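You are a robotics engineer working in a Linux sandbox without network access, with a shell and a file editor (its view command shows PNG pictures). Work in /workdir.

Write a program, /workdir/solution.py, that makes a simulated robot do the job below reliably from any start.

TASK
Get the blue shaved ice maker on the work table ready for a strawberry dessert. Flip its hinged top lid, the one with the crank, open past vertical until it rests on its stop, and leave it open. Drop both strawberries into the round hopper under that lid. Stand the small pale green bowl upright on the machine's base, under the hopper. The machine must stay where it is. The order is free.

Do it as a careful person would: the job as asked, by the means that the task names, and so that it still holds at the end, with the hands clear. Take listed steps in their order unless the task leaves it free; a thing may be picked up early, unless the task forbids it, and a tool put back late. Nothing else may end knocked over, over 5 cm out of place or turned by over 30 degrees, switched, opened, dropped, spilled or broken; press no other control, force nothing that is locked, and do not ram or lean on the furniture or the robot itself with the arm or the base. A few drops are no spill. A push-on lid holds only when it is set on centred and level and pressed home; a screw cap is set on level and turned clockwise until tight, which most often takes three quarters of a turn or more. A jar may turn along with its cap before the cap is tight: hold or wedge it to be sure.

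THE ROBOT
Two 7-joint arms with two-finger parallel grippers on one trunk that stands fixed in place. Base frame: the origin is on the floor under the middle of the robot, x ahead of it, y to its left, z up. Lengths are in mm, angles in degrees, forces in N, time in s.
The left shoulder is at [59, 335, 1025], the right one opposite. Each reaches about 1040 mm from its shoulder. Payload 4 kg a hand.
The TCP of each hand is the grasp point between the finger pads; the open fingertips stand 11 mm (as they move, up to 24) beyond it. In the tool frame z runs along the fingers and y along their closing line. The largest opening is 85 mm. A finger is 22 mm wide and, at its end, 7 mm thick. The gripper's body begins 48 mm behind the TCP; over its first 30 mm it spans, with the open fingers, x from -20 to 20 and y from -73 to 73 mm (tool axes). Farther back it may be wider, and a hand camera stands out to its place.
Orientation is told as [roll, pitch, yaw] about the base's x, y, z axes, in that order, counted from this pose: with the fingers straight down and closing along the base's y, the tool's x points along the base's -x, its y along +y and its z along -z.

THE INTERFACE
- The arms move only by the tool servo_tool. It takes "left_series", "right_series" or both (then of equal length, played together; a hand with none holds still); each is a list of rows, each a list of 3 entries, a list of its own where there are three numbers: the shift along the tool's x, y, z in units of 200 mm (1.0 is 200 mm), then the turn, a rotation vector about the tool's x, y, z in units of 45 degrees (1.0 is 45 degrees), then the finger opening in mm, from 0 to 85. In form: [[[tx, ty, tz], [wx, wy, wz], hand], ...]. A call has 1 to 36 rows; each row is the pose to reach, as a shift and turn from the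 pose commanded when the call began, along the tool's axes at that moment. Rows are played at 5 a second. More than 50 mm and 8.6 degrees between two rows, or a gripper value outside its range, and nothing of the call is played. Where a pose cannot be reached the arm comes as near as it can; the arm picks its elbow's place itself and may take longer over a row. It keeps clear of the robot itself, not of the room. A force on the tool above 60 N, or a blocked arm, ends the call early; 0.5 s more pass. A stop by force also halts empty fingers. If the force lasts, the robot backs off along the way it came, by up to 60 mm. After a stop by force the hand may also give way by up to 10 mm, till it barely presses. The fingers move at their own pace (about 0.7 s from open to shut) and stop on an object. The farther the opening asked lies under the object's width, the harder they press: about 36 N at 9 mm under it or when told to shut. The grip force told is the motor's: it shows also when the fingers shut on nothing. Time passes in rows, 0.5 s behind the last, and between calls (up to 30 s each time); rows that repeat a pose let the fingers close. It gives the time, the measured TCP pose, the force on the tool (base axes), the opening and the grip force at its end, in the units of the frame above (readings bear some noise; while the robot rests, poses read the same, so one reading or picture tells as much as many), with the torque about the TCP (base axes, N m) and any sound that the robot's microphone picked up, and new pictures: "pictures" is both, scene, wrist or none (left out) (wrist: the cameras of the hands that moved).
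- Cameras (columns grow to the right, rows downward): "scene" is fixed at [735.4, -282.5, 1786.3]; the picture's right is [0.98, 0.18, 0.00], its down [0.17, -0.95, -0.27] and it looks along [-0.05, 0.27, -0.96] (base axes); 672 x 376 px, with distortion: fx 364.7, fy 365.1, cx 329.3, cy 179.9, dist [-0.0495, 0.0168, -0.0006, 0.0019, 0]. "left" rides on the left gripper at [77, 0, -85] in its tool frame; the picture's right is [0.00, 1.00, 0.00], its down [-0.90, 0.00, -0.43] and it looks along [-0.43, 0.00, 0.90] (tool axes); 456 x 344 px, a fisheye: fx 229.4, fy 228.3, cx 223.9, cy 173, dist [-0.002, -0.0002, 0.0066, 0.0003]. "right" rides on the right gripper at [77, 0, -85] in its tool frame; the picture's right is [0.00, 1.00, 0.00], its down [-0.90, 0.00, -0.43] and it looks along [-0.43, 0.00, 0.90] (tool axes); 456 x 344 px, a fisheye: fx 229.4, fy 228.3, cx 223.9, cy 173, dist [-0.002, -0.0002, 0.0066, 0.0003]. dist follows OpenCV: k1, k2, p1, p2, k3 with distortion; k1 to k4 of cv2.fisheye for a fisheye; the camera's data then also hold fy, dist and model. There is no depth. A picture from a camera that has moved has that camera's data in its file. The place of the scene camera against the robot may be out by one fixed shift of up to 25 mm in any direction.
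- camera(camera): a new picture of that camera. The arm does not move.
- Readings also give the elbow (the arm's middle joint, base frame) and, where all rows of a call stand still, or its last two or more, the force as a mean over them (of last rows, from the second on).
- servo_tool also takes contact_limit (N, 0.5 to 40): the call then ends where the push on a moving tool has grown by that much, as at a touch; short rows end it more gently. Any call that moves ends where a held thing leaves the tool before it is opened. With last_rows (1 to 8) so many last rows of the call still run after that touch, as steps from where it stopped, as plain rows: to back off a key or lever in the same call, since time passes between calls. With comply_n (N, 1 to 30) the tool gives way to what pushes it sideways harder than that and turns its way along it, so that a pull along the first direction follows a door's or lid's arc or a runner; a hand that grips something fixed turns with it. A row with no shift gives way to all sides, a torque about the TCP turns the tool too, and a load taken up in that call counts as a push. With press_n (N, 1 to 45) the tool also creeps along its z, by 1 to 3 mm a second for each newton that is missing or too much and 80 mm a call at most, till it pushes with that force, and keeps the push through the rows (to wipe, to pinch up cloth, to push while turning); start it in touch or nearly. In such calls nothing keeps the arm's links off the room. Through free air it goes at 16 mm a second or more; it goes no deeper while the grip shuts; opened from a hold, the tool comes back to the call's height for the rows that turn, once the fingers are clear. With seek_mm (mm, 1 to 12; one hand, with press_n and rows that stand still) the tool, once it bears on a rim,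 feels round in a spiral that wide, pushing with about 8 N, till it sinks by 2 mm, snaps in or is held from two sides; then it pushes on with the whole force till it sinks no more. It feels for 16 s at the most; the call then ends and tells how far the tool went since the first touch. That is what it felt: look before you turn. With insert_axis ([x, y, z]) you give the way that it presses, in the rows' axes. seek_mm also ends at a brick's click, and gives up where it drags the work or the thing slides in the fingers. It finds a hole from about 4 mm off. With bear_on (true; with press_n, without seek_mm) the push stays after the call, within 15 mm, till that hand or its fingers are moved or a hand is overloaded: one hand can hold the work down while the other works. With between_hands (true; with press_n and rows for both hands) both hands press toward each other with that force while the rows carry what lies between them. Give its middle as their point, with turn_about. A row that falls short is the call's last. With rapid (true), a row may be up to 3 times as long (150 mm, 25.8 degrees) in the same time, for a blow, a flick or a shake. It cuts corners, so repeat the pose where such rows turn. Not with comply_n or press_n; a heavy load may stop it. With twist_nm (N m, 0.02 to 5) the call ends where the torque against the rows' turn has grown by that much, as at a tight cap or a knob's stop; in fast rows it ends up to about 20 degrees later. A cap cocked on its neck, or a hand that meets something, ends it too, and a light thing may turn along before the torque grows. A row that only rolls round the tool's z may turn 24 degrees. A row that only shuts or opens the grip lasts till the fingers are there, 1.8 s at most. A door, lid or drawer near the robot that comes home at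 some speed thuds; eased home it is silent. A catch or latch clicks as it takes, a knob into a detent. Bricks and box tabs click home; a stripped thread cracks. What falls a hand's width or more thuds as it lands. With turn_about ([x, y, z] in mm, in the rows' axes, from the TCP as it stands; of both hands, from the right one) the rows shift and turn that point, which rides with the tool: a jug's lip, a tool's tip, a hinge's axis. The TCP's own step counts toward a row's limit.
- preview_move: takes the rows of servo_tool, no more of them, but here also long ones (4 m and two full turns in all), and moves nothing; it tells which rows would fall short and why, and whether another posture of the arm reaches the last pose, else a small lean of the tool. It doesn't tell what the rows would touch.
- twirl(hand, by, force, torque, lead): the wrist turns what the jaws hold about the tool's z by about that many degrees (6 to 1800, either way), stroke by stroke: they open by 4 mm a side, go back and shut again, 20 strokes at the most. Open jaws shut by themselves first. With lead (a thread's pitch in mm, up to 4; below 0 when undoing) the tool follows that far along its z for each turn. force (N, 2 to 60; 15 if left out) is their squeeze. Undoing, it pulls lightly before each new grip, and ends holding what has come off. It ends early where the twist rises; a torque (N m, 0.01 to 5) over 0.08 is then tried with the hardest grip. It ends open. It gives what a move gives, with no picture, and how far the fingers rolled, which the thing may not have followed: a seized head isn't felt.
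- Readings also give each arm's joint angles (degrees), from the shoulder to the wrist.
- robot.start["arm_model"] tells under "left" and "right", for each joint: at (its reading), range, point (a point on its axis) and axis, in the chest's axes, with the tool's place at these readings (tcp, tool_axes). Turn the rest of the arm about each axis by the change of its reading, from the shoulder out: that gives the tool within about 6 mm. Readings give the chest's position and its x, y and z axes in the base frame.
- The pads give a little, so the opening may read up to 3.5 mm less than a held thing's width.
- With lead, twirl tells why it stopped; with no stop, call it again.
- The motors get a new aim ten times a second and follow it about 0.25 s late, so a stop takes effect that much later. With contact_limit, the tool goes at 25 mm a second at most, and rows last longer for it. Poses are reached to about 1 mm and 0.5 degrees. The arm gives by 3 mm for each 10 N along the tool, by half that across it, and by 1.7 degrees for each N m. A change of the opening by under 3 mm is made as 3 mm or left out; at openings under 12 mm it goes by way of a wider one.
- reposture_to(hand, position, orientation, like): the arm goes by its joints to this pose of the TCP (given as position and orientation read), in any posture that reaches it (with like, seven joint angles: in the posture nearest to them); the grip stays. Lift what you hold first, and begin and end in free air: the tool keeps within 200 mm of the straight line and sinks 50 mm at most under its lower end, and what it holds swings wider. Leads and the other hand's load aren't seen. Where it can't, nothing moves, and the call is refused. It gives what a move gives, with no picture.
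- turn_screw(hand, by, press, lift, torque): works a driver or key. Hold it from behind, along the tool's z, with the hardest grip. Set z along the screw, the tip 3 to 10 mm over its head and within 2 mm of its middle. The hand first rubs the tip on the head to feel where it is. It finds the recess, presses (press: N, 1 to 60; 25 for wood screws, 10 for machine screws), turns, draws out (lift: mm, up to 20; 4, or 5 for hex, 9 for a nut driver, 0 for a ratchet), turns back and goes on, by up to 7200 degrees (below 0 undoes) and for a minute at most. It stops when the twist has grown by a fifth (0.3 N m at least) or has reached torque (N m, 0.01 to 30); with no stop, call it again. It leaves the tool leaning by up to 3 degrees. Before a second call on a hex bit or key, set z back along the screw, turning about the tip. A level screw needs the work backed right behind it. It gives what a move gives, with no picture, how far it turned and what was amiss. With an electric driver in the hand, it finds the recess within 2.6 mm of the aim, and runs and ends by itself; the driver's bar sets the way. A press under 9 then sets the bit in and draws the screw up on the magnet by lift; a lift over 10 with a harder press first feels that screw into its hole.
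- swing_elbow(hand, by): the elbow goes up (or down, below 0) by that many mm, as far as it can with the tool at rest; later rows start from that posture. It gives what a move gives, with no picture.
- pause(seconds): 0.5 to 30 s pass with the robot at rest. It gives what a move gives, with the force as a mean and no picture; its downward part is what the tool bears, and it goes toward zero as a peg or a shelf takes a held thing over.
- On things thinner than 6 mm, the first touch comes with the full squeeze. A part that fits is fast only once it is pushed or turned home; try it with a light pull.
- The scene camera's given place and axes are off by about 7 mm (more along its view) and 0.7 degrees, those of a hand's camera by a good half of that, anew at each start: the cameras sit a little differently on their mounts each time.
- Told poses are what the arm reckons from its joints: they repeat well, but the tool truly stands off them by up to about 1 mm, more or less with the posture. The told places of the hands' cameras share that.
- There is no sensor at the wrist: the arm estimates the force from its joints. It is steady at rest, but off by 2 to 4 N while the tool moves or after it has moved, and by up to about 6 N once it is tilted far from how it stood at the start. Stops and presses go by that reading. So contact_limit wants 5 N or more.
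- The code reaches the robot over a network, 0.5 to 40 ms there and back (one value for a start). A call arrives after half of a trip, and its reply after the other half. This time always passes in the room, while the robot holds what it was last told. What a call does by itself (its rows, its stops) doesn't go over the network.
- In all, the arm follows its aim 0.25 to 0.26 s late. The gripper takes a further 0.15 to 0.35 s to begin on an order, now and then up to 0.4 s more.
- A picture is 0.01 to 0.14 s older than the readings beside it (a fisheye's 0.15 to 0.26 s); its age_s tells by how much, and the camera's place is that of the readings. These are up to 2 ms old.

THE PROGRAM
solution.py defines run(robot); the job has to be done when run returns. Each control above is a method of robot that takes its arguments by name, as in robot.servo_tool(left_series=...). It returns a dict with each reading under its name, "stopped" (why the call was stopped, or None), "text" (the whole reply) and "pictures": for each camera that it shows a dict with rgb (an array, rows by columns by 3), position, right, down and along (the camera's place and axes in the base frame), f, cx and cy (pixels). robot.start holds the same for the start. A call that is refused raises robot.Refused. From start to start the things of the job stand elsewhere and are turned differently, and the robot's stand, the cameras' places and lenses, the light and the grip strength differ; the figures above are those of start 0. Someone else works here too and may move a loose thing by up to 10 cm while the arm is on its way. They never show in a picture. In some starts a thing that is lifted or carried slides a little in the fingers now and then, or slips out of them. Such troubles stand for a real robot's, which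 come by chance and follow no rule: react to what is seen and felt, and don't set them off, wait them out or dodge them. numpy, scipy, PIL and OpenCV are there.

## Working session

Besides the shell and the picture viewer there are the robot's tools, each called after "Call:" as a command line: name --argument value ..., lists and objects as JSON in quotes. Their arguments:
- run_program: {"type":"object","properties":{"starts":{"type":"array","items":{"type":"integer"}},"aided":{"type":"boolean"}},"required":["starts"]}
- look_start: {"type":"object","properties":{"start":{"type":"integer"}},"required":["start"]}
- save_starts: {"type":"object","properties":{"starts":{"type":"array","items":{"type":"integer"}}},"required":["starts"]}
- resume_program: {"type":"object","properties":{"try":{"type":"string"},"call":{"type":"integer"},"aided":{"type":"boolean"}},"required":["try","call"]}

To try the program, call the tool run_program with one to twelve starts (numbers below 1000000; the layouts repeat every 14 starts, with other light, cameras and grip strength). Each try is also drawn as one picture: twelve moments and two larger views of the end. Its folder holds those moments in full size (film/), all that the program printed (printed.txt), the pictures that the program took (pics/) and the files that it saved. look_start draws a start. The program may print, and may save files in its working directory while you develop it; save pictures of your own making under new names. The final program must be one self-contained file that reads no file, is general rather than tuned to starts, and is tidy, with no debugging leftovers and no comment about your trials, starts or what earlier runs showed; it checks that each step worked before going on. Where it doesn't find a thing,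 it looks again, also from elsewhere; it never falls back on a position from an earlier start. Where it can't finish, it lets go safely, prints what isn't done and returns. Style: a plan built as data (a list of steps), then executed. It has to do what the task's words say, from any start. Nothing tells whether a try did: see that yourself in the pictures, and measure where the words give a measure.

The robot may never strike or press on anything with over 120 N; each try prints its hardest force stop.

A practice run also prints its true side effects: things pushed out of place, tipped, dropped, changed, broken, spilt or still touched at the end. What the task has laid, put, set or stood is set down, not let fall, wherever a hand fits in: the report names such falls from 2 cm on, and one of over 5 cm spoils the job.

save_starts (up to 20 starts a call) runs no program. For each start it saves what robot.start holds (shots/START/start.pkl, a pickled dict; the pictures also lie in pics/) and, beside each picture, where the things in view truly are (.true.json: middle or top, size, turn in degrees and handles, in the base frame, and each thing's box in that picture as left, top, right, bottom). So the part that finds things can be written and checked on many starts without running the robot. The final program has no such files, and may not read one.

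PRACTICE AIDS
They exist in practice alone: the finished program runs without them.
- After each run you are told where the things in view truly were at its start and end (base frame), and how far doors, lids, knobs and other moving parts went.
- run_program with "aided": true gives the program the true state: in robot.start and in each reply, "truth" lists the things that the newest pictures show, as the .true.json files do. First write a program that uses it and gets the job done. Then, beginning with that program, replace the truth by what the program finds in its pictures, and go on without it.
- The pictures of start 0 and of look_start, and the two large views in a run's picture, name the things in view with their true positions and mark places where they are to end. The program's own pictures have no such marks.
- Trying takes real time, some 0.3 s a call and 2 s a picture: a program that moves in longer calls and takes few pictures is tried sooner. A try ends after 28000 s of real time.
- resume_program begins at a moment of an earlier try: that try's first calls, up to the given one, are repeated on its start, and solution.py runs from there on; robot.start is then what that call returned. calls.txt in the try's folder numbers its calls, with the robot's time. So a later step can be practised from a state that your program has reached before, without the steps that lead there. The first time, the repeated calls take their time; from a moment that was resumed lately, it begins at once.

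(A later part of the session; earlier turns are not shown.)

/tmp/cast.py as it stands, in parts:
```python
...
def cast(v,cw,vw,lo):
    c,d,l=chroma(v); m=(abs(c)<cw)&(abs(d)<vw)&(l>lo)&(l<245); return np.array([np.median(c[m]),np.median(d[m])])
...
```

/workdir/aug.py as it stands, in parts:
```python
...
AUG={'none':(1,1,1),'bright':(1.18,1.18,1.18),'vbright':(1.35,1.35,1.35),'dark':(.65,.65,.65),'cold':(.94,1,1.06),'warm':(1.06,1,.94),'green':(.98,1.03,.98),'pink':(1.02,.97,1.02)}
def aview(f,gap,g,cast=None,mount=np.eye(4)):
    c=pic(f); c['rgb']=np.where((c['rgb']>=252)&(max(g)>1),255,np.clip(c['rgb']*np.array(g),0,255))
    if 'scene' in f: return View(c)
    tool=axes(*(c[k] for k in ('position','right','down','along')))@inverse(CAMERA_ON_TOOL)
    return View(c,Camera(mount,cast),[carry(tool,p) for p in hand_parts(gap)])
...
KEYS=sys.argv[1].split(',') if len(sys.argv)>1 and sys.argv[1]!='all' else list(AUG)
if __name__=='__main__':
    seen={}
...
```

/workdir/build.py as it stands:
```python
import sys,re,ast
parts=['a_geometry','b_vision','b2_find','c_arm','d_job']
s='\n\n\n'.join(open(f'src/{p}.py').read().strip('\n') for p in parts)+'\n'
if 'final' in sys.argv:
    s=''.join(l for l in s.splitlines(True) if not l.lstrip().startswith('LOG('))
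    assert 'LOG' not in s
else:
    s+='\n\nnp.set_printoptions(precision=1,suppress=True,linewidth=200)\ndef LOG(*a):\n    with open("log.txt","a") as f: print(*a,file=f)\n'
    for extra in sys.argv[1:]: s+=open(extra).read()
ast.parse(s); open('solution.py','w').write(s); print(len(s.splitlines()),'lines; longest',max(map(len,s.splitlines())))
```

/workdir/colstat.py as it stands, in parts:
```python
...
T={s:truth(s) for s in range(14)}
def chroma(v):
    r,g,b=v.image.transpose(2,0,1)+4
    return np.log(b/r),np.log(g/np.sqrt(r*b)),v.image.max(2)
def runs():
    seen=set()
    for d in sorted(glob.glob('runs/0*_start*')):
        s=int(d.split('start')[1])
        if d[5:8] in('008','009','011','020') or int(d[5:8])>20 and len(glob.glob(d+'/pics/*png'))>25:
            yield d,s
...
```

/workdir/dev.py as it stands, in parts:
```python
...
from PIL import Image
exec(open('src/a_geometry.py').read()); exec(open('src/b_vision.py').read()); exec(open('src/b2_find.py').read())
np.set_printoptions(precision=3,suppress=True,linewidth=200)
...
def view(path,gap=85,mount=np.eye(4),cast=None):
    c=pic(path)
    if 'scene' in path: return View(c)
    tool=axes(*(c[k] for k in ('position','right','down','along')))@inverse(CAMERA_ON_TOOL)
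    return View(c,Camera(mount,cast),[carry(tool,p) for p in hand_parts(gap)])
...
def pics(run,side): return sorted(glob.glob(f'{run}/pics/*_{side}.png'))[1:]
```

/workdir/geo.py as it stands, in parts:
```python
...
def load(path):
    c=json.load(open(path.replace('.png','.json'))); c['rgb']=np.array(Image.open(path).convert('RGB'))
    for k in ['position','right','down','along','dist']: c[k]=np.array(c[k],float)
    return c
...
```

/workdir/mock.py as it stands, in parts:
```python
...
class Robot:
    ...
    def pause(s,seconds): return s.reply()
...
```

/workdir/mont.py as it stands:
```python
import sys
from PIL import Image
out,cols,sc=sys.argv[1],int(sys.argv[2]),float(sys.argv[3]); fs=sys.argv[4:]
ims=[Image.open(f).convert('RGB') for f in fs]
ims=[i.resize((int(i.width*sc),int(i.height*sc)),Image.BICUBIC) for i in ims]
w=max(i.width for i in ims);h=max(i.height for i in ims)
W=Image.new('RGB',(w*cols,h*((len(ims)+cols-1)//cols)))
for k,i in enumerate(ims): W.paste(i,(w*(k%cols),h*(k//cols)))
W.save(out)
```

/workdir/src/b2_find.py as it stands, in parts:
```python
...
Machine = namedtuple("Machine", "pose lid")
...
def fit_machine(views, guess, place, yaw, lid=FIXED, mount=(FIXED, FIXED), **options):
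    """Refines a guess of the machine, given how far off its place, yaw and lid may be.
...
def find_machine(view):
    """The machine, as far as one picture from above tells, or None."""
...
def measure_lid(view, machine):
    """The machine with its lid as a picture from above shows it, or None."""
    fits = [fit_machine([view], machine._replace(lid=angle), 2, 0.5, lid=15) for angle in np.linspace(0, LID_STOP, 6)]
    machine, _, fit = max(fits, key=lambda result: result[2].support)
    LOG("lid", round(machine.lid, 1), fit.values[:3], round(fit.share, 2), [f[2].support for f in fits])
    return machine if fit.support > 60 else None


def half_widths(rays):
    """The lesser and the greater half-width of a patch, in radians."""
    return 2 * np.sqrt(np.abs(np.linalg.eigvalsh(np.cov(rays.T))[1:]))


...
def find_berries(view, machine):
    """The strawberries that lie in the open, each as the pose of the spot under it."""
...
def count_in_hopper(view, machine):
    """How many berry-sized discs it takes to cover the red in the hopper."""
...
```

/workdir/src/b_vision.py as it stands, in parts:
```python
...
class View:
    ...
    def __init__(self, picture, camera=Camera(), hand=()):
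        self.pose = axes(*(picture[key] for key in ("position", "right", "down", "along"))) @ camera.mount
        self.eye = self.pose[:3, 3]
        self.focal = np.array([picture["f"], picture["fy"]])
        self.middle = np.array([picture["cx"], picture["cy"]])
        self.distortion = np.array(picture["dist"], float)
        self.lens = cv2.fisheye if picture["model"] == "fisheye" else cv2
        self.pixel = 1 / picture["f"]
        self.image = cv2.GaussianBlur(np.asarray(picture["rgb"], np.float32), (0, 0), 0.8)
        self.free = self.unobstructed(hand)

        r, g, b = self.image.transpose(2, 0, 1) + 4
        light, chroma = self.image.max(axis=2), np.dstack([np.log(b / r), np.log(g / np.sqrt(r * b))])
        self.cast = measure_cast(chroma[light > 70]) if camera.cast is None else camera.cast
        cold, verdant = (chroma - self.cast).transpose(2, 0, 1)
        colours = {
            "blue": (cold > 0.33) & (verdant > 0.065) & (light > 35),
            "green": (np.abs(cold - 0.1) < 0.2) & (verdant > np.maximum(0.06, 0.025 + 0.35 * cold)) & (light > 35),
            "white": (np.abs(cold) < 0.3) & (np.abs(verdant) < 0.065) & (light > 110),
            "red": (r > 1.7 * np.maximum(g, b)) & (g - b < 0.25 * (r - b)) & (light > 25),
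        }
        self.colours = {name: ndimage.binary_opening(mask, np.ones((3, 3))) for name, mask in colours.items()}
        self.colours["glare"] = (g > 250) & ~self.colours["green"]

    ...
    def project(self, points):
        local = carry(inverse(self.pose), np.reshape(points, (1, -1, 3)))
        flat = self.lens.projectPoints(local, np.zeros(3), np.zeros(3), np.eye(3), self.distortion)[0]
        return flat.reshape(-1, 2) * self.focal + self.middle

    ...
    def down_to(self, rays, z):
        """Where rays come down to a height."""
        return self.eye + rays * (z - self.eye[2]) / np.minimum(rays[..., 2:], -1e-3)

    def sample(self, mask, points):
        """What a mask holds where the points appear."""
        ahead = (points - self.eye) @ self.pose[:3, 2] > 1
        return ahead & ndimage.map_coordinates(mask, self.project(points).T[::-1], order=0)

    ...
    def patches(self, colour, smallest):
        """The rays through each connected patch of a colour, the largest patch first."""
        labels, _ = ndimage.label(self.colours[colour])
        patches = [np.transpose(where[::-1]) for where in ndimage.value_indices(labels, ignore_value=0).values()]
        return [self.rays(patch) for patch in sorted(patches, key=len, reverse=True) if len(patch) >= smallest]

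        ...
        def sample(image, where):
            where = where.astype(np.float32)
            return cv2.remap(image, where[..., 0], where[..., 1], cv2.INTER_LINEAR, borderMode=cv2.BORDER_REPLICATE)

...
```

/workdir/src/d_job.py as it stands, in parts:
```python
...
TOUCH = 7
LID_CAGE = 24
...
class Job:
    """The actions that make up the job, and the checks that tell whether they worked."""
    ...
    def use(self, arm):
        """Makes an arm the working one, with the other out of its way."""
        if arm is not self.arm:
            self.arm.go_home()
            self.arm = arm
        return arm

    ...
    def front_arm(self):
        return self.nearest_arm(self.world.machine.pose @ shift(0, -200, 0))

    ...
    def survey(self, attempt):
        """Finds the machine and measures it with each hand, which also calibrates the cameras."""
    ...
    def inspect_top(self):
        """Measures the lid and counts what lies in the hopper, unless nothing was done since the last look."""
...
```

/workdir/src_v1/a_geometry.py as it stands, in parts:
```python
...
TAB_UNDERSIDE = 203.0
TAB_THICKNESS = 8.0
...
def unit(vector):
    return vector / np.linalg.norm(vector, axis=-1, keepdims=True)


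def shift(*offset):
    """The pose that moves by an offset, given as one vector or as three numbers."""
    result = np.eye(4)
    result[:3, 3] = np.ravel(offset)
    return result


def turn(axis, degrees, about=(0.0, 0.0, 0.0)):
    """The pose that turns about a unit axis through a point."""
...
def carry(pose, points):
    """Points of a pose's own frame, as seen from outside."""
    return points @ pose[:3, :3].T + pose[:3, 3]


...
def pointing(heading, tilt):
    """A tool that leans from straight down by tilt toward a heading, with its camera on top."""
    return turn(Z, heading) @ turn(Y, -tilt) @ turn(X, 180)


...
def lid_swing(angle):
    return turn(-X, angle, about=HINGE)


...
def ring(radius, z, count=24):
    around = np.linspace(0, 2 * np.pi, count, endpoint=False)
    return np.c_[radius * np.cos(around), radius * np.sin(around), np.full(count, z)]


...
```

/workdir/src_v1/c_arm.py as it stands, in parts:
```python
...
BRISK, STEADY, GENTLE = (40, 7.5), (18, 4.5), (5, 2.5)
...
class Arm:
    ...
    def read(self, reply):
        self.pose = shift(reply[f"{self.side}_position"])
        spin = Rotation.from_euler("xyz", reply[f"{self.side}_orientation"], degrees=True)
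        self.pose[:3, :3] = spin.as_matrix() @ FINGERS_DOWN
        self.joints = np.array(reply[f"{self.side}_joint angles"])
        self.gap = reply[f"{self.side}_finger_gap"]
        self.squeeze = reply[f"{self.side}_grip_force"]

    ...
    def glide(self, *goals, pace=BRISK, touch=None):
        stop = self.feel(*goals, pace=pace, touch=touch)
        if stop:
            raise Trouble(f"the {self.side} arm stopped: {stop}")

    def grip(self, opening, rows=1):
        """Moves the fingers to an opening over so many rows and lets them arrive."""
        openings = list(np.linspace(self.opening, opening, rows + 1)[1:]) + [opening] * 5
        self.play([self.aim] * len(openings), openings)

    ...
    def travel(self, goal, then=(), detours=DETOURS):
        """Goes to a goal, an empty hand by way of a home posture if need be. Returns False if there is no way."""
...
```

```bash
cd /workdir && cat > aug2.py <<'E'
import sys; args=sys.argv[1:]; sys.argv=sys.argv[:1]
from aug import *
KEYS=args[0].split(',')
pos=lambda f:np.array(json.load(open(f.replace('.png','.json')))['position'])
num=lambda f:int(f.split('/')[-1].split('_')[0])
def one(a):
    d,s=a; B,M,Bo=T[s%14]; out={}
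    for k in KEYS:
        g=AUG[k]; bad=[]; st=collections.defaultdict(list)
        sv=aview(pics(d,'scene')[0],85,g); m=find_machine(sv)
        if m is None or np.linalg.norm(m.pose[:3,3]-M)>40 or abs(m.pose[0,0]-1)>.01: bad.append('scene-machine'); m=Machine(shift(M),0)
        n=len(find_berries(sv,m))
        if n!=2: bad.append(f'scene-berries{n}')
        cams={}; guess=Machine(shift(M+(4,-3,0))@turn(Z,1),0)
        for side,doubt in (('left',15),('right',1.5)):
            vs=[aview(f,85,g) for f in pics(d,side)[:3]]
            guess,mount,fit=fit_machine(vs,guess,doubt,doubt/5,mount=(4,.35)); cams[side]=(np.median([v.cast for v in vs],axis=0),mount)
            st['share'].append(fit.share); st['err'].append(np.linalg.norm(guess.pose[:3,3]-M))
        mach=guess._replace(lid=95); tops=sorted([f for sd in cams for f in pics(d,sd)[3:] if np.linalg.norm(pos(f)-M-(-35,-5,460))<15],key=num); counts=[]
        for f in tops:
            v=aview(f,85,g,*cams[f.split('_')[-1][:-4]]); mm=measure_lid(v,mach)
            if mm is None: bad.append('lid-none'); continue
            st['lid'].append(mm.lid); counts.append(count_in_hopper(v,mm))
        seen=''
        for f in pics(d,'left')[3:]:
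            if f in tops: continue
            bs=find_berries(aview(f,50,g,*cams['left']),mach); e=[np.linalg.norm(B[:,:2]-b[:2,3],axis=1).min() for b in bs]
            seen+=str(sum(x<8 for x in e))+'!'*sum(x>=8 for x in e); st['berry']+=[x for x in e if x<8]
        out[k]=(bad,dict(st),''.join(map(str,counts)),seen)
    return s,out
if __name__=='__main__':
    seen={}
    for d,s in runs(): seen.setdefault(s,d)
    tot=collections.defaultdict(lambda:collections.defaultdict(list))
    with Pool(2) as p:
        for s,out in p.imap(one,[(d,s) for s,d in seen.items()]):
            for k,(bad,st,c,se) in out.items():
                for q,v in st.items(): tot[k][q]+=v
                if bad or (k=='none' and (c!='0122' or '0' in se or '!' in se)) or (c,se)!=out['none'][2:]: print(s,k,bad,c,se,'| base',out['none'][2:])
    for k in tot: print(k,{q:np.percentile(v,[0,50,100]).round(2).tolist() for q,v in tot[k].items()})
E
time python aug2.py none,bright,dark,cold,warm,green,pink
```

```text
103 warm [] 0122 21111!111 | base ('0122', '21111111')
103 pink [] 0122 21111!111 | base ('0122', '21111111')
104 green ['scene-machine'] 0122 22111111 | base ('0122', '22111111')
111 none [] 001111111 2222221111111111111111111111111111111111111111111111111111111111111111111111111111111111111111111111111111111111111111111 | base ('001111111', '2222221111111111111111111111111111111111111111111111111111111111111111111111111111111111111111111111111111111111111111111')
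111 cold [] 001111111 2222221111101110111011101110111101110111011101110111011110111011101111111011110111011101111111011101111011101110111111101 | base ('001111111', '2222221111111111111111111111111111111111111111111111111111111111111111111111111111111111111111111111111111111111111111111')
111 warm [] 001111111 2222221111111111111111111110111111111111111111111111011111111111111111111111111111111111111111111101111011111111111011111 | base ('001111111', '2222221111111111111111111111111111111111111111111111111111111111111111111111111111111111111111111111111111111111111111111')
111 green [] 001111111 2222221111111111111111101111111111110111111111110111111111111011111111111111111111111101111111011111111011111110111111111 | base ('001111111', '2222221111111111111111111111111111111111111111111111111111111111111111111111111111111111111111111111111111111111111111111')
111 pink [] 001111111 2222221111111111111111111111111111110111111111111111011111111111111111111111111111111111111111111111111111111111111111111 | base ('001111111', '2222221111111111111111111111111111111111111111111111111111111111111111111111111111111111111111111111111111111111111111111')
116 pink [] 0122 22221!111 | base ('0122', '22221111')
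122 warm [] 0122 2221!1111 | base ('0122', '22211111')
122 pink [] 0122 2221!1111 | base ('0122', '22211111')
123 none ['scene-machine'] 0122 22221111 | base ('0122', '22221111')
123 bright ['scene-machine'] 0122 22221111 | base ('0122', '22221111')
123 dark ['scene-machine'] 0122 22221111 | base ('0122', '22221111')
123 cold ['scene-machine'] 0122 22221111 | base ('0122', '22221111')
123 warm ['scene-machine'] 0122 22221111 | base ('0122', '22221111')
123 green ['scene-machine'] 0122 22221111 | base ('0122', '22221111')
123 pink ['scene-machine'] 0122 22221111 | base ('0122', '22221111')
127 none [] 01122 2111111 | base ('01122', '2111111')
201 none [] 0122 221101111 | base ('0122', '221101111')
201 warm [] 0122 2!21101!111 | base ('0122', '221101111')
201 pink [] 0122 2!21101!111 | base ('0122', '221101111')
203 none [] 0122 1!111111 | base ('0122', '1!111111')
204 none [] 0122 21!11111 | base ('0122', '21!11111')
205 none [] 0122 21101111 | base ('0122', '21101111')
none {'share': [0.64, 0.71, 0.78], 'err': [0.04, 0.82, 8.74], 'lid': [93.89, 94.93, 95.31], 'berry': [0.03, 1.18, 6.95]}
bright {'share': [0.55, 0.7, 0.77], 'err': [0.03, 0.9, 8.78], 'lid': [93.44, 94.99, 101.18], 'berry': [0.02, 1.2, 7.24]}
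dark {'share': [0.6, 0.68, 0.78], 'err': [0.02, 0.86, 8.67], 'lid': [91.86, 94.95, 102.55], 'berry': [0.04, 1.13, 6.81]}
cold {'share': [0.64, 0.71, 0.76], 'err': [0.05, 0.89, 8.77], 'lid': [94.23, 94.93, 100.37], 'berry': [0.07, 1.11, 7.23]}
warm {'share': [0.65, 0.7, 0.77], 'err': [0.05, 0.86, 8.74], 'lid': [93.62, 94.94, 100.9], 'berry': [0.05, 1.15, 7.01]}
green {'share': [0.63, 0.7, 0.77], 'err': [0.04, 0.83, 8.76], 'lid': [93.88, 94.93, 96.42], 'berry': [0.05, 1.16, 7.03]}
pink {'share': [0.64, 0.7, 0.77], 'err': [0.05, 0.85, 8.8], 'lid': [93.52, 94.93, 102.47], 'berry': [0.09, 1.18, 7.16]}
real	8m4.580s
user	15m42.871s
sys	0m1.800s
```

```bash
cd /workdir && cat runs/020_start127/printed.txt; grep -v grip runs/020_start127/log.txt | head -40 | cut -c1-150; head -5 runs/020_start123/log.txt; cat > lidchk.py <<'E'
import sys; sys.argv=sys.argv[:1]+['none']
from aug2 import *
def one(a):
    d,s=a; B,M,Bo=T[s%14]; cams={}; guess=Machine(shift(M+(4,-3,0))@turn(Z,1),0); r=f'{s}'
    for side,doubt in (('left',15),('right',1.5)):
        vs=[view(f) for f in pics(d,side)[:3]]
        guess,mount,fit=fit_machine(vs,guess,doubt,doubt/5,mount=(4,.35)); cams[side]=mount
        e=np.linalg.norm(guess.pose[:3,3]-M)
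        if e>2.5: r+=f' ERR {side} {e:.1f}'
    tops=sorted([f for sd in cams for f in pics(d,sd)[3:] if np.linalg.norm(pos(f)-M-(-35,-5,460))<15],key=num)[:4]
    for k in('none','bright','dark','pink'):
        L=[measure_lid(aview(f,85,AUG[k],None,cams[f.split('_')[-1][:-4]]),guess._replace(lid=95)).lid for f in tops]
        if max(abs(x-95) for x in L)>1: r+=f' {k} {np.round(L,1)}'
    return r
if __name__=='__main__':
    seen={}
    for d,s in runs(): seen.setdefault(s,d)
    with Pool(2) as p:
        for r in p.imap(one,[(d,s) for s,d in seen.items()]):
            if ' ' in r: print(r)
E
python lidchk.py
```

```text
Trouble while trying to drop the other strawberry into the hopper: the strawberry is no longer there
The machine is ready.
STEP locate the machine 0
coarse [826.1 -88.1]
survey left [830.2 -99.9] 0.33 [-0.3  2.5 -1.  -0.1  0.1 -0.2] 0.68
survey right [829.9 -99.7] 0.24 [-0.2  0.2 -6.2 -0.6 -0.3  0.2] 0.71
STEP open the lid onto its stop 0
lid 94.9 [ 0.2 -0.   0. ] 0.8 [341, 334, 339, 332, 317, 414]
STEP drop one strawberry into the hopper 0
  sight ('s', 943.0, 376.5, 710.0, 0) ('s', 901.7, 61.9, 710.0, 0) ('s', 1026.3, -411.1, 710.0, 0) ('b', 810.4, -336.1, 710.0, 0)
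  sight ('s', 901.3, 62.9, 710.0, 0) ('s', 939.3, 379.2, 710.0, 0)
  sight ('s', 901.2, 62.8, 710.0, 0)
  sight ('s', 902.0, 62.3, 710.0, 0)
  kept 26.2 1.0
  hold 26.2 1.0
  hold 26.2 1.4
  drop 60 0
  hold 26.2 1.9
lid 95.0 [-0.8 -0.2 -0.1] 0.69 [198, 204, 205, 205, 202, 276]
cover 0.83
STEP drop the other strawberry into the hopper 0
  sight ('s', 942.7, 376.4, 710.0, 0) ('s', 1026.2, -410.7, 710.0, 0) ('b', 810.5, -336.1, 710.0, 0)
  sight
  sight
lid 94.9 [-0.2 -0.4 -0.1] 0.81 [353, 343, 345, 343, 329, 423]
cover 0.83
STEP drop the other strawberry into the hopper 1
  sight ('s', 938.3, 380.7, 710.0, 0) ('b', 813.3, -343.5, 710.0, 0)
  sight ('s', 940.2, 380.9, 710.0, 0)
  sight ('s', 940.8, 380.5, 710.0, 0)
  sight ('s', 941.8, 380.5, 710.0, 0)
  kept 25.5 1.1
  hold 25.5 1.1
  hold 25.5 1.5
  drop 60 0
  hold 25.5 1.3
lid 94.9 [-0.8 -0.2 -0.1] 0.69 [210, 216, 215, 217, 213, 286]
cover 0.89
cover 0.79
STEP stand the bowl on the base under the hopper 0
  sight ('b', 810.5, -336.1, 710.0, 0)
  sight ('b', 811.6, -338.5, 710.0, 0)
STEP locate the machine 0
coarse [810.8 -67.6]
survey left [831.2 -50.8] 0.11 [-0.2  0.6  0.7 -0.6  0.2 -0.3] 0.73
survey right [830.5 -51.6] -0.02 [ 0.8 -0.8 -7.8 -0.2  0.2 -0.1] 0.7
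STEP open the lid onto its stop 0
1 bright [95.  94.7 94.9 93.8]
100 dark [94.8 94.9 87.9 94.7]
102 dark [95.  95.  97.3 94.9]
103 dark [95.2 92.2 94.9 95.3]
105 dark [94.9 95.  97.3 94.9]
106 bright [94.7 94.6 94.8 93.8] pink [94.7 94.6 94.8 93.5]
111 dark [95.  95.  95.  92.1]
113 dark [95.1 95.  92.3 95.1]
120 bright [95.9 94.5 95.  93.9]
122 ERR right 3.5 bright [94.5 94.4 93.7 94.4]
124 bright [93.9 95.  95.  94.1]
126 bright [94.8 95.1 98.3 94.8] dark [ 95.1 100.3 100.6  95.2] pink [ 95.1 100.3  95.   95.2]
127 dark [ 95.1 100.6  95.   95. ]
201 none [93.9 95.  95.1 93.9] dark [ 94.7  94.9 102.2  94.4] pink [94.5 99.  95.  94.8]
202 dark [95.  97.1 95.  94.8]
203 ERR left 8.7
```

```bash
cd /workdir && cat > src/x_lid.py <<'E'

def run(robot):
    job = Job(robot); job.survey(0)
    machine, arm = job.world.machine, job.use(job.front_arm())
    cage = shift(-10, -63, TAB_UNDERSIDE + TAB_THICKNESS / 2) @ pointing(0, 90) @ turn(Z, 90)
    lifting = shift(0, 0, (LID_CAGE - TAB_THICKNESS) / 2) @ cage
    start = machine.pose @ cage
    arc = [machine.pose @ lid_swing(a) @ lifting for a in np.linspace(0, 89, 33)]
    arm.grip(LID_CAGE); arm.travel(start @ shift(0, 0, -90), [start] + arc)
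    arm.glide(start, touch=TOUCH); arm.glide(*arc, pace=STEADY)
    job.world.machine = machine._replace(lid=90)
    arm.grip(45); arm.glide(arm.aim @ shift(0, 0, -90)); robot.pause(seconds=5)
    print(job.inspect_top())
E
python build.py src/x_lid.py; ls runs/023_start203/pics/*png | head -14 | xargs -n1 basename | tr '\n' ' '; python mont.py /tmp/a.png 4 1 $(ls runs/023_start203/pics/*left.png | sed -n 2,5p); python - <<'E'
from PIL import Image
a=Image.open('/workdir/runs/020_start127/pics/'+sorted(f for f in __import__('os').listdir('/workdir/runs/020_start127/pics') if f.endswith('scene.png'))[3]).convert('RGB'); a.resize((1344,752),Image.BICUBIC).save('/tmp/b.png')
E
```

```text
1151 lines; longest 152
000_left.png 000_right.png 000_scene.png 005_scene.png 009_left.png 012_left.png 016_left.png 022_right.png 026_right.png 030_right.png 031_scene.png 044_right.png 045_scene.png 054_left.png 
```

Call:
run_program --starts '[3]' --aided true

```text
start 3: the program ran to its end; ended at 83 s after 35 calls; force stops 0; side effects: none; picture: runs/024_start3/film.png
truly, at the start (base frame, mm): ice hopper lid middle [780.0, -3.0, 920.0], turned to -0.0 degrees (shut 0.0, open 95.0); strawberry middle [766.0, 169.0, 725.0], turned 142.0 degrees; strawberry middle [683.0, 141.0, 725.0], turned 91.0 degrees; small side bowl middle [757.0, -188.0, 731.0], turned 117.0 degrees; shaved ice stand top [780.0, -20.0, 722.0], turned 0.0 degrees
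truly, at the end (base frame, mm): ice hopper lid middle [780.0, 64.0, 975.0], turned to 89.3 degrees (shut 0.0, open 95.0); strawberry middle [766.0, 169.0, 725.0], turned 142.0 degrees; ice hopper top [780.0, 0.0, 853.0], turned 0.0 degrees; strawberry middle [683.0, 141.0, 725.0], turned 91.0 degrees; small side bowl middle [757.0, -188.0, 731.0], turned 117.0 degrees; shaved ice crank middle [823.0, 99.0, 972.0], turned to -0.1 degrees (shut 0.0, open 360.0); shaved ice maker middle [780.0, 0.0, 810.0], turned 0.0 degrees; bamboo tea whisk middle [940.0, 80.0, 762.0], turned -90.0 degrees; radish piece middle [950.0, -170.0, 755.0], turned -90.0 degrees; china radish grater middle [980.0, -50.0, 723.0], turned -90.0 degrees; matcha bowl middle [970.0, 180.0, 746.0], turned -90.0 degrees
truly, parts that move: ice hopper lid turns from 0 (shut) to 95 (open) degrees: -0 at the start, -0 to 89.3 on the way, 89.3 at the end; shaved ice crank turns from 0 (shut) to 360 (open) degrees: -0 at the start, -0.1 to -0 on the way, -0.1 at the end
(np.float64(88.98855487978989), 0)
```

View /tmp/a.png

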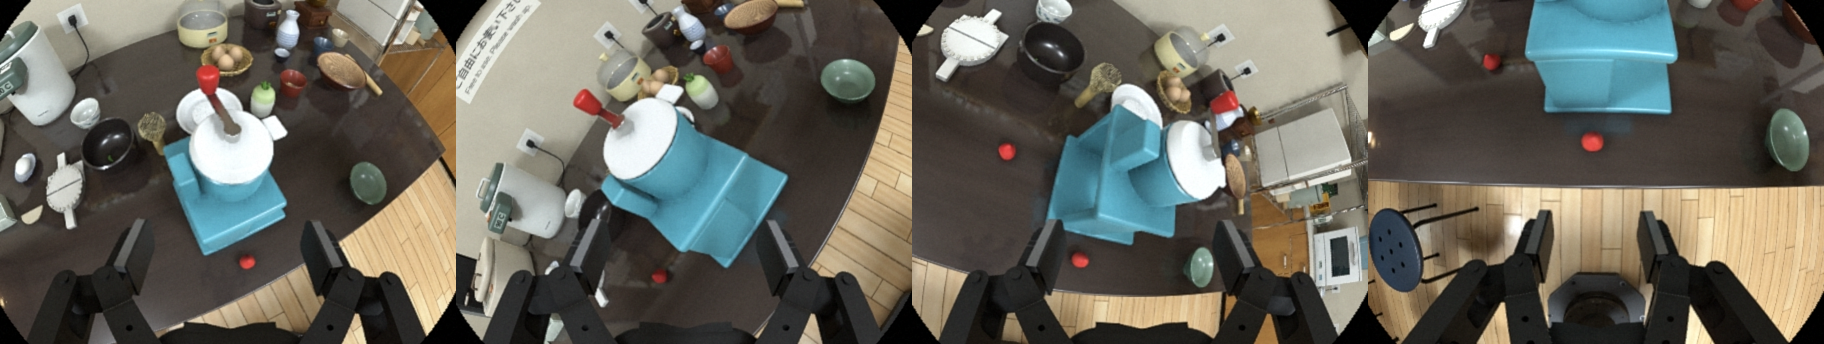

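View /tmp/b.png

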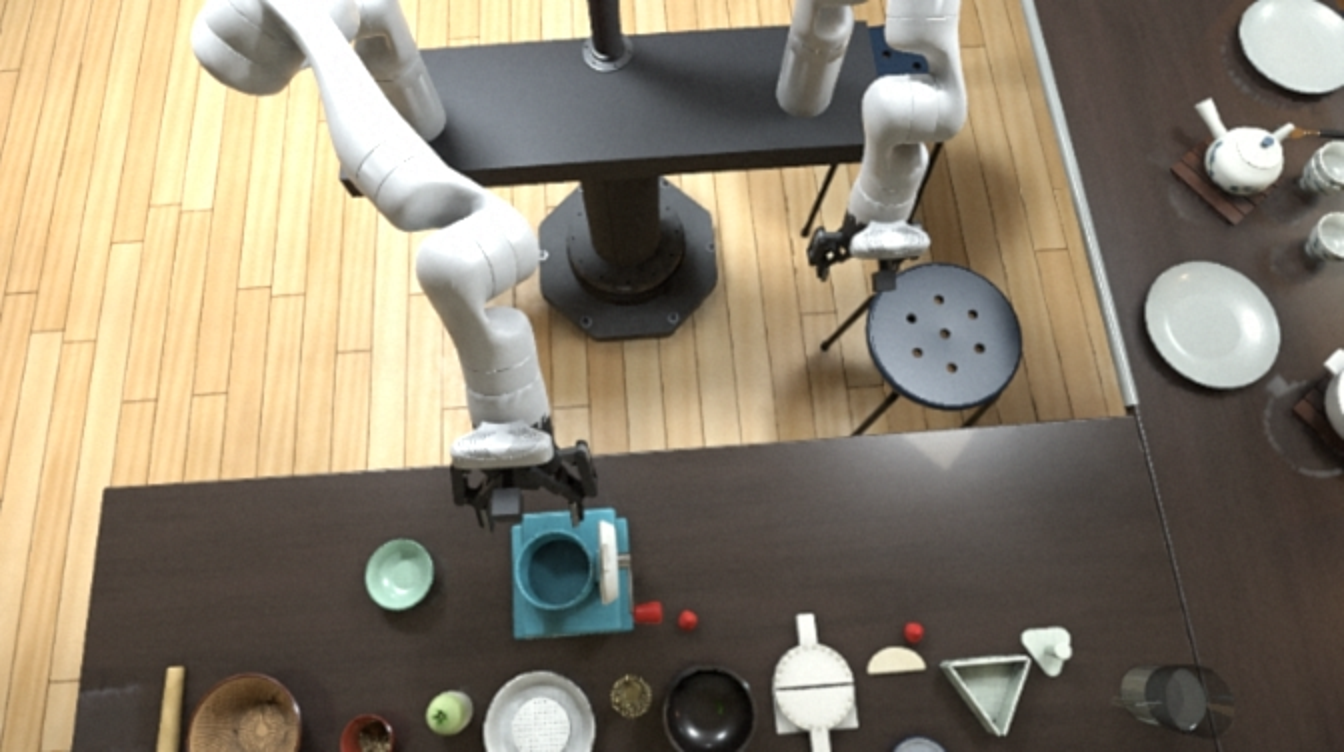

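```bash
cd /workdir && cat > lidshow.py <<'E'
import sys; A=sys.argv[1:]; sys.argv=sys.argv[:1]+['none']
from aug2 import *
seen={}
for d,s in runs(): seen.setdefault(s,d)
ims=[]
for a in A:
    k,s,i=a.split(':'); s=int(s); d=seen[s]; B,M,Bo=T[s%14]; cams={}; guess=Machine(shift(M),0)
    for side,doubt in (('left',15),('right',1.5)):
        guess,cams[side],fit=fit_machine([view(f) for f in pics(d,side)[:3]],guess,doubt,doubt/5,mount=(4,.35))
    f=sorted([f for sd in cams for f in pics(d,sd)[3:] if np.linalg.norm(pos(f)-M-(-35,-5,460))<15],key=num)[int(i)]
    v=aview(f,85,AUG[k],None,cams[f.split('_')[-1][:-4]]); mach=guess._replace(lid=95)
    fits=[fit_machine([v],mach._replace(lid=an),2,.5,lid=15) for an in np.linspace(0,95,6)]
    print(a,[(round(m.lid,1),ft.support) for m,_,ft in fits])
    im=np.clip(v.image,0,255).astype(np.uint8); ov=im.copy(); ov[v.colours['white']]=(255,0,255)
    crop=lambda x:cv2.resize(x[70:230,90:290],None,fx=2.3,fy=2.3)
    ims.append(np.vstack([crop(im),crop(ov)]))
Image.fromarray(np.hstack(ims)).save('/tmp/a.png')
E
python lidshow.py dark:100:2 pink:126:1 none:201:0 dark:103:1
```

```text
dark:100:2 [(np.float64(0.0), 293), (np.float64(19.0), 293), (np.float64(38.0), 293), (np.float64(57.0), 293), (np.float64(87.9), 318), (np.float64(94.9), 317)]
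pink:126:1 [(np.float64(43.5), 244), (np.float64(45.7), 242), (np.float64(45.1), 245), (np.float64(49.4), 236), (np.float64(88.8), 232), (np.float64(95.1), 307)]
none:201:0 [(np.float64(42.9), 374), (np.float64(49.5), 360), (np.float64(46.1), 362), (np.float64(55.2), 356), (np.float64(93.9), 454), (np.float64(94.5), 440)]
dark:103:1 [(np.float64(43.8), 348), (np.float64(47.5), 339), (np.float64(45.7), 353), (np.float64(46.1), 345), (np.float64(74.1), 329), (np.float64(92.2), 396)]
```

View /tmp/a.png

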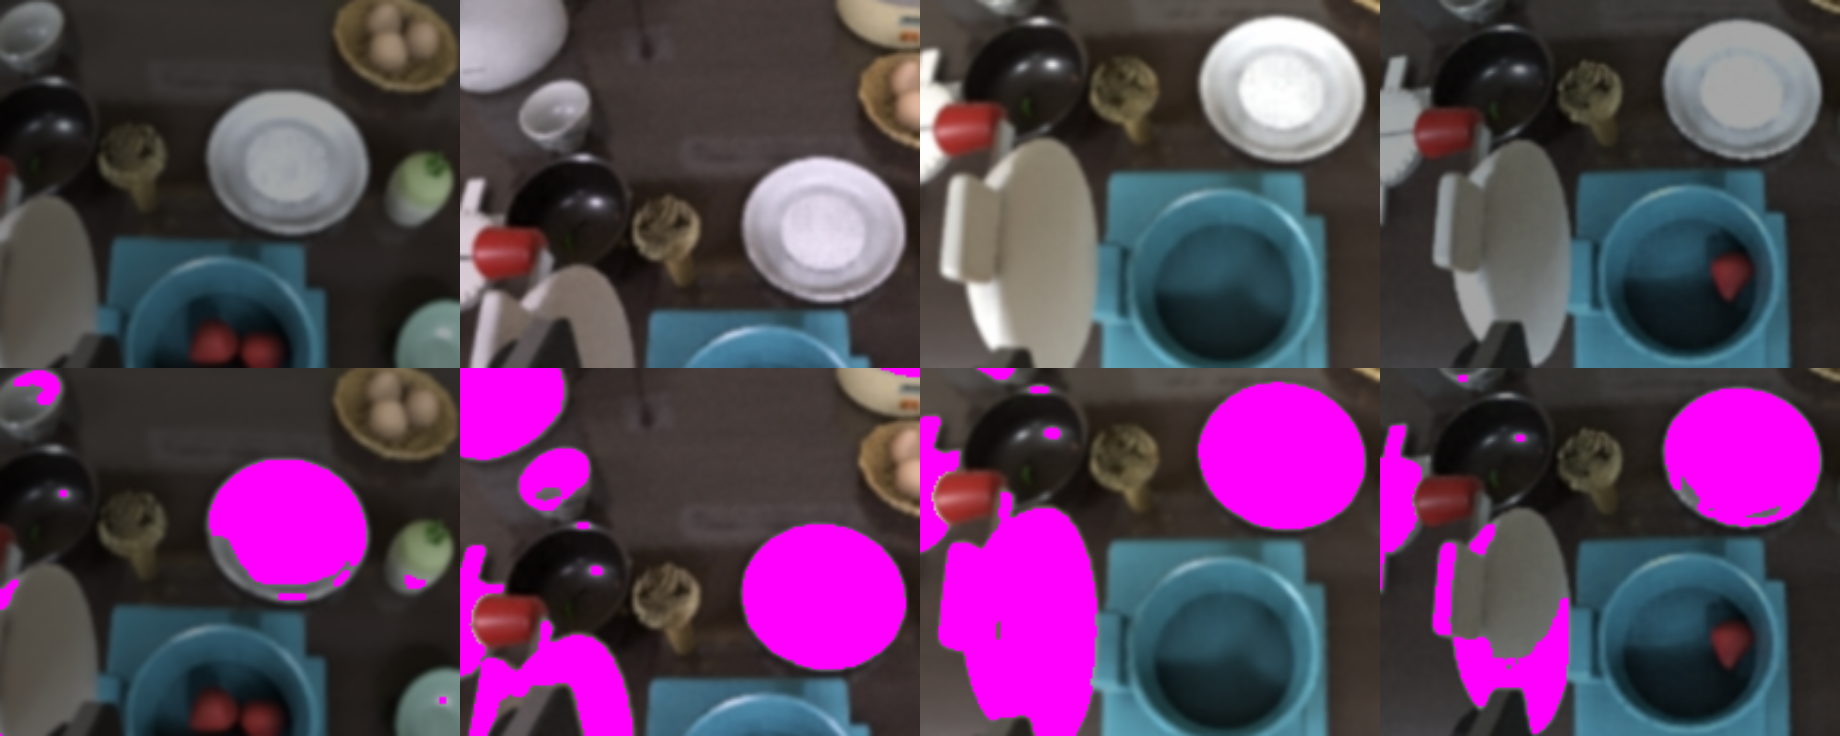

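```bash
cd /workdir && cat > lidlight.py <<'E'
import sys; sys.argv=sys.argv[:1]+['none']
from aug2 import *
seen={}
for d,s in runs(): seen.setdefault(s,d)
R=[]
for s,d in seen.items():
    B,M,Bo=T[s%14]
    for f in sorted([f for sd in('left','right') for f in pics(d,sd)[3:] if np.linalg.norm(pos(f)-M-(-35,-5,460))<15],key=num)[:4]:
        v=view(f); c,ve,l=chroma(v); c=c-v.cast[0]; ve=ve-v.cast[1]
        def at(P):
            px=v.project(P[v.sample(v.free,P)]).round().astype(int); return np.array([a[px[:,1],px[:,0]] for a in (c,ve,l)])
        lid=at(carry(shift(M)@lid_swing(95),np.concatenate([ring(r,201,30) for r in(10,20,30,38)])))
        tab=at(M+np.array([(x,y,0) for x in range(-60,20,10) for y in range(170,260,10)]))
        R.append(np.r_[np.percentile(lid[0],[3,97]),np.percentile(lid[1],[3,97]),np.percentile(lid[2],5),np.median(tab,axis=1),np.median(l[v.colours['blue']]),np.median(l[v.free])])
R=np.array(R); print('lid cold lo hi, verd lo hi, L | table cold verd L | blue L, median L'); print(np.percentile(R,[0,5,50,95,100],axis=0))
for k in (8,9): print('ratios lid',np.percentile(R[:,4]/R[:,k],[0,5,50,100]),'table',np.percentile(R[:,7]/R[:,k],[0,50,95,100]))
# berries against other red patches
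out=[]
for s,d in seen.items():
    B,M,Bo=T[s%14]; mach=Machine(shift(M),95)
    for f in pics(d,'scene')[:1]+pics(d,'left')[:7]+pics(d,'right')[:3]:
        v=view(f,50); r,g,b=v.image.transpose(2,0,1)+4; red=np.log(r/np.maximum(g,b)); m=mach._replace(lid=95 if num(f)>40 else 0)
        for p in find_berries(v,m):
            mid=p[:3,3]+13*Z; true=np.linalg.norm(B[:,:2]-mid[:2],axis=1).min()<35
            ray=unit(mid-v.eye); u=unit(np.cross(ray,X)); w=np.cross(ray,u); a=np.linspace(0,6.28,24)[:,None]
            sm=lambda img,rad:ndimage.map_coordinates(img,v.project(mid+rad*(np.cos(a)*u+np.sin(a)*w)).T[::-1],order=1)
            out.append((true,'scene' in f,np.median(sm(red,6)),np.median(sm(r,6)),np.percentile(sm(red,24),75),s,*(mid-M)[:2]))
O=np.array(out)
for sc in(1,0):
    t=O[(O[:,0]==1)&(O[:,1]==sc)]; print('true','scene' if sc else 'hand',len(t)); print(np.percentile(t[:,2:5],[0,2,50,98,100],axis=0))
print('false'); print(O[O[:,0]==0][:,1:].round(2))
E
python lidlight.py
```

```text
Traceback (most recent call last):
  File "/workdir/lidlight.py", line 13, in <module>
    tab=at(M+np.array([(x,y,0) for x in range(-60,20,10) for y in range(170,260,10)]))
  File "/workdir/lidlight.py", line 11, in at
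    px=v.project(P[v.sample(v.free,P)]).round().astype(int); return np.array([a[px[:,1],px[:,0]] for a in (c,ve,l)])
       ~~~~~~~~~^^^^^^^^^^^^^^^^^^^^^^^
  File "<string>", line 74, in project
AttributeError: 'NoneType' object has no attribute 'reshape'
```

```bash
cd /workdir && sed -i 's/for x in range(-60,20,10) for y in range(170,260,10)/for x in range(0,90,10) for y in range(-200,-110,10)/' lidlight.py && python lidlight.py
```

```text
lid cold lo hi, verd lo hi, L | table cold verd L | blue L, median L
[[ -0.278  -0.107  -0.039   0.042  38.099  -0.304  -0.025  40.006 101.84   55.999]
 [ -0.251  -0.088  -0.011   0.043  60.113  -0.29   -0.022  44.363 114.378  63.033]
 [ -0.22    0.128   0.014   0.061 110.568  -0.256  -0.014  57.563 138.909  77.419]
 [ -0.181   0.625   0.027   0.199 140.718   0.073   0.129 129.765 167.004  93.766]
 [ -0.169   0.673   0.033   0.215 149.43    0.095   0.136 149.061 181.656  97.521]]
ratios lid [0.278 0.41  0.805 1.085] table [0.32  0.409 0.874 1.118]
ratios lid [0.431 0.712 1.551 1.693] table [0.602 0.737 1.518 1.849]
true scene 60
[[  0.8   128.128  -0.056]
 [  0.847 131.183   0.052]
 [  0.972 182.78    0.144]
 [  1.084 220.731   0.21 ]
 [  1.123 225.973   0.213]]
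true hand 412
[[  0.802  57.52   -0.046]
 [  0.89   74.463   0.033]
 [  1.056 167.16    0.141]
 [  1.208 228.687   0.236]
 [  1.247 238.335   0.307]]
false
[[  1.     0.95 169.41   0.12 116.   -71.78  72.39]
 [  1.     0.98 173.89   0.2  123.   -48.16 237.25]]
```

```bash
cd /workdir && cat > pot.py <<'E'
import sys; sys.argv=sys.argv[:1]+['none']
from aug2 import *
seen={}
for d,s in runs(): seen.setdefault(s,d)
out=[]
for s,d in seen.items():
  B,M,Bo=T[s%14]; mach=Machine(shift(M),95)
  for k in('none','warm','pink','bright'):
    for f in pics(d,'scene')[:5]+pics(d,'left')[3:11:2]+pics(d,'right')[3:8:2]:
        v=aview(f,50,AUG[k]); r,g,b=v.image.transpose(2,0,1)+4; red=np.log(r/np.maximum(g,b)); m=mach._replace(lid=95 if num(f)>40 else 0)
        for p in find_berries(v,m):
            mid=p[:3,3]+13*Z; true=np.linalg.norm(B[:,:2]-mid[:2],axis=1).min()<55
            ray=unit(mid-v.eye); u=unit(np.cross(ray,X)); w=np.cross(ray,u); a=np.linspace(0,6.28,24)[:,None]
            sm=lambda img,rad:ndimage.map_coordinates(img,v.project(mid+rad*(np.cos(a)*u+np.sin(a)*w)).T[::-1],order=1)
            out.append((true,'scene' in f,np.median(sm(red,6)),np.median(sm(r,6)),np.percentile(sm(red,24),75),s,*(mid-M)[:2]))
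O=np.array(out)
for sc in(1,0):
    t=O[(O[:,0]==1)&(O[:,1]==sc)]; print('true','scene' if sc else 'hand',len(t)); print(np.percentile(t[:,2:5],[0,1,50,99,100],axis=0))
F=O[O[:,0]==0][:,1:].round(2); print('false',len(F)); print(F[np.argsort(-F[:,1])][:40])
E
python pot.py
```

```text
true scene 730
[[  0.735 101.312  -0.078]
 [  0.827 107.5     0.036]
 [  1.006 184.595   0.167]
 [  1.153 249.3     0.255]
 [  1.23  252.797   0.267]]
true hand 777
[[  0.778  61.498  -0.039]
 [  0.906  71.305  -0.013]
 [  1.1   179.521   0.148]
 [  1.274 255.59    0.282]
 [  1.302 258.976   0.296]]
false 4
[[  1.     1.05 158.83   0.17 107.   182.98 171.47]
 [  1.     1.03 152.59   0.17 107.   182.22 171.3 ]
 [  1.     1.   148.96   0.13 107.   182.08 170.89]
 [  1.     0.99 175.75   0.13 107.   182.4  171.15]]
```

```bash
cd /workdir && cat > pot2.py <<'E'
import sys; sys.argv=sys.argv[:1]+['none']
from aug2 import *
seen={}
for d,s in runs(): seen.setdefault(s,d)
out=[]
for s,d in seen.items():
  B,M,Bo=T[s%14]
  for k in('none','warm','pink','bright'):
    for f in pics(d,'scene')[:4]:
        v=aview(f,50,AUG[k]); r,g,b=v.image.transpose(2,0,1)+4; red=np.log(r/np.maximum(g,b))
        for rays in v.patches('red',20):
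            ray=unit(rays.mean(0)); mid=v.down_to(ray,723); n,w_=half_widths(rays)*np.linalg.norm(mid-v.eye)
            if np.linalg.norm(B[:,:2]-mid[:2],axis=1).min()<55 or np.linalg.norm(mid[:2]-M[:2]-(80,60))<170 or not(n>max(7,.5*w_) and w_<24): continue
            u=unit(np.cross(ray,X)); w=np.cross(ray,u); a=np.linspace(0,6.28,24)[:,None]
            sm=lambda img,rad:ndimage.map_coordinates(img,v.project(mid+rad*(np.cos(a)*u+np.sin(a)*w)).T[::-1],order=1)
            out.append((n,w_,np.median(sm(red,6)),np.median(sm(r,6)),np.percentile(sm(red,24),75),s,*(mid)[:2]))
O=np.array(out); print(len(O)); print(O[np.argsort(-O[:,0]/O[:,1])][:20].round(2)); print(np.percentile(O[:,:5],[0,50,100],axis=0))
E
python pot2.py
```

```text
25
[[  15.19   18.77    0.87  156.93    0.27  111.    962.38  184.66]
 [  15.19   18.77    0.86  133.61    0.26  111.    962.38  184.66]
 [  16.11   20.19    0.92  138.93    0.3   111.    960.92  183.85]
 [  15.57   19.67    0.91  134.03    0.28  111.    961.84  183.16]
 [  15.62   20.3     0.93  142.86    0.31  111.    961.17  184.  ]
 [  14.75   19.61    0.88  140.      0.26  111.    961.17  185.54]
 [  14.75   19.61    0.89  164.48    0.28  111.    961.17  185.54]
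 [  15.96   21.63    0.95  146.49    0.32  111.    960.39  184.12]
 [  14.36   22.84    1.01  180.96    0.27  105.    934.54  245.11]
 [  14.22   22.87    1.    174.97    0.27  105.    934.36  245.13]
 [  14.16   22.85    0.96  200.62    0.24  105.    934.55  244.95]
 [  14.11   22.81    0.95  171.1     0.23  105.    934.45  245.01]
 [  13.53   22.66    1.02  173.33    0.31  105.    935.21  245.04]
 [  13.27   22.3     0.97  190.55    0.26  105.    935.45  244.45]
 [  13.2    22.27    0.96  162.56    0.25  105.    935.34  244.52]
 [  13.3    22.74    1.01  166.22    0.29  105.    935.41  245.05]
 [  10.44   17.97    0.78   96.6     0.28  127.   1022.47 -399.01]
 [  10.44   17.97    0.79  113.26    0.29  127.   1022.47 -399.01]
 [  10.06   18.19    0.76  102.35    0.27  127.   1022.64 -399.41]
 [  11.82   21.84    0.83  101.3     0.32  127.   1019.8  -399.39]]
[[ 10.007  17.966   0.759  96.597   0.232]
 [ 13.532  21.04    0.885 140.002   0.276]
 [ 16.106  22.871   1.02  200.623   0.323]]
```

```bash
cd /workdir && python - <<'E'
p='src/b_vision.py'; s=open(p).read()
s=s.replace('''        colours = {
            "blue": (cold > 0.33) & (verdant > 0.065) & (light > 35),
''','''        blue = (cold > 0.33) & (verdant > 0.065) & (light > 35)
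        exposure = np.median(np.r_[light[blue], 140])
        colours = {
            "blue": blue,
''')
s=s.replace('''(np.abs(cold) < 0.3) & (np.abs(verdant) < 0.065) & (light > 110)''','''(np.abs(cold) < 0.33) & (np.abs(verdant) < 0.065) & (light > 0.65 * exposure)''')
open(p,'w').write(s)
E
python lidchk.py; python aug2.py none,dark | cut -c1-200 | grep -v ^111
```

```text
1 dark [100.9  94.7  94.6  94.8]
102 bright [95.  93.8 94.8 95. ]
106 none [94.8 94.6 94.8 93.5] bright [94.7 94.7 94.8 93.5] dark [94.8 94.6 94.5 93.5] pink [94.8 94.6 94.8 93.5]
120 bright [100.   95.   94.9  94.7]
122 ERR right 3.4 pink [94.5 94.5 93.6 94.5]
124 pink [94.  95.  95.  94.9]
126 none [ 94.6  95.1 100.7  95.3] dark [95.2 95.1 99.4 95.1] pink [ 95.2  95.1 100.7  95.3]
201 bright [94.7 98.7 95.1 94.9]
203 ERR left 8.7
123 none ['scene-machine'] 0122 22221111 | base ('0122', '22221111')
123 dark ['scene-machine'] 0122 22221111 | base ('0122', '22221111')
127 none [] 01122 2111111 | base ('01122', '2111111')
201 none [] 0122 221101111 | base ('0122', '221101111')
203 none [] 0122 1!111111 | base ('0122', '1!111111')
204 none [] 0122 21!11111 | base ('0122', '21!11111')
205 none [] 0122 21101111 | base ('0122', '21101111')
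none {'share': [0.64, 0.69, 0.76], 'err': [0.08, 0.9, 8.75], 'lid': [93.48, 94.91, 100.32], 'berry': [0.06, 1.17, 6.97]}
dark {'share': [0.63, 0.68, 0.77], 'err': [0.03, 0.88, 8.77], 'lid': [93.57, 94.91, 100.88], 'berry': [0.09, 1.14, 6.89]}
```

```bash
cd /workdir && cat > t203.py <<'E'
import sys; sys.argv=sys.argv[:1]+['none']
from aug2 import *
d='runs/023_start203'; B,M,Bo=T[203%14]; vs=[view(f) for f in pics(d,'left')[:3]]
g0=find_machine(vs[0]); print(g0.pose[:3,3]-M)
for g in (g0,Machine(shift(M),0),Machine(shift(M+(4,-3,0))@turn(Z,1),0)):
    m,mount,fit=fit_machine(vs,g,15,3,mount=(4,.35)); print(m.pose[:2,3]-M[:2],fit.values,fit.share)
vs=[view(f) for f in pics(d,'right')[:3]]
for doubt in(1.5,15):
    m2,mount,fit=fit_machine(vs,m,doubt,doubt/5,mount=(4,.35)); print(m2.pose[:2,3]-M[:2],fit.values,fit.share)
d='runs/020_start123'; B,M,Bo=T[123%14]; m=find_machine(view(pics(d,'scene')[0])); print(m and (m.pose[:3,3]-M,m.pose[:2,0]))
d='runs/020_start122'; B,M,Bo=T[122%14]
for side in('left','right'):
    m,mount,fit=fit_machine([view(f) for f in pics(d,side)[:3]],Machine(shift(M),0),15,3,mount=(4,.35)); print(m.pose[:2,3]-M[:2],fit.values,fit.share)
E
python t203.py; head -4 runs/020_start122/log.txt
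```

```text
[-3.642 -7.195  0.   ]
[ 2.307 -8.454] [ 5.964 -1.184  0.429 -0.    -3.235 -8.67   1.076 -0.4    0.061 -0.175] 0.64
[ 2.277 -8.433] [ 2.277 -8.433 -0.283 -0.    -3.186 -8.608  1.03  -0.394  0.055 -0.172] 0.640764331210191
[ 2.284 -8.441] [-1.81  -5.411 -1.266 -0.    -3.182 -8.632  1.034 -0.396  0.054 -0.181] 0.6396683673469388
[ 0.949 -0.555] [-1.372  7.88   0.166  0.     2.117  4.252 -5.455 -0.453  0.644 -0.045] 0.7322121604139715
[ 0.769 -0.264] [-1.553  8.171  0.321  0.     2.269  4.4   -5.611 -0.462  0.585 -0.101] 0.7328589909443726
(array([-18.755, -18.154,   0.   ]), array([-0.,  1.]))
[ 0.849 -0.675] [ 0.849 -0.675  0.128  0.     0.703 -0.36   0.094 -0.051  0.079 -0.094] 0.6751394916305021
[-1.751  3.262] [-1.751  3.262  0.375  0.     0.145  3.809 -7.808 -0.109 -0.194 -0.044] 0.7053571428571429
STEP locate the machine 0
coarse [ 868.  -100.7]
survey left [ 880.8 -100.6] 0.14 [ 0.9 -0.3  0.  -0.1  0.1 -0.1] 0.7
survey right [878.5 -97. ] 0.26 [-0.2  3.7 -7.7 -0.1 -0.1 -0. ] 0.68
```

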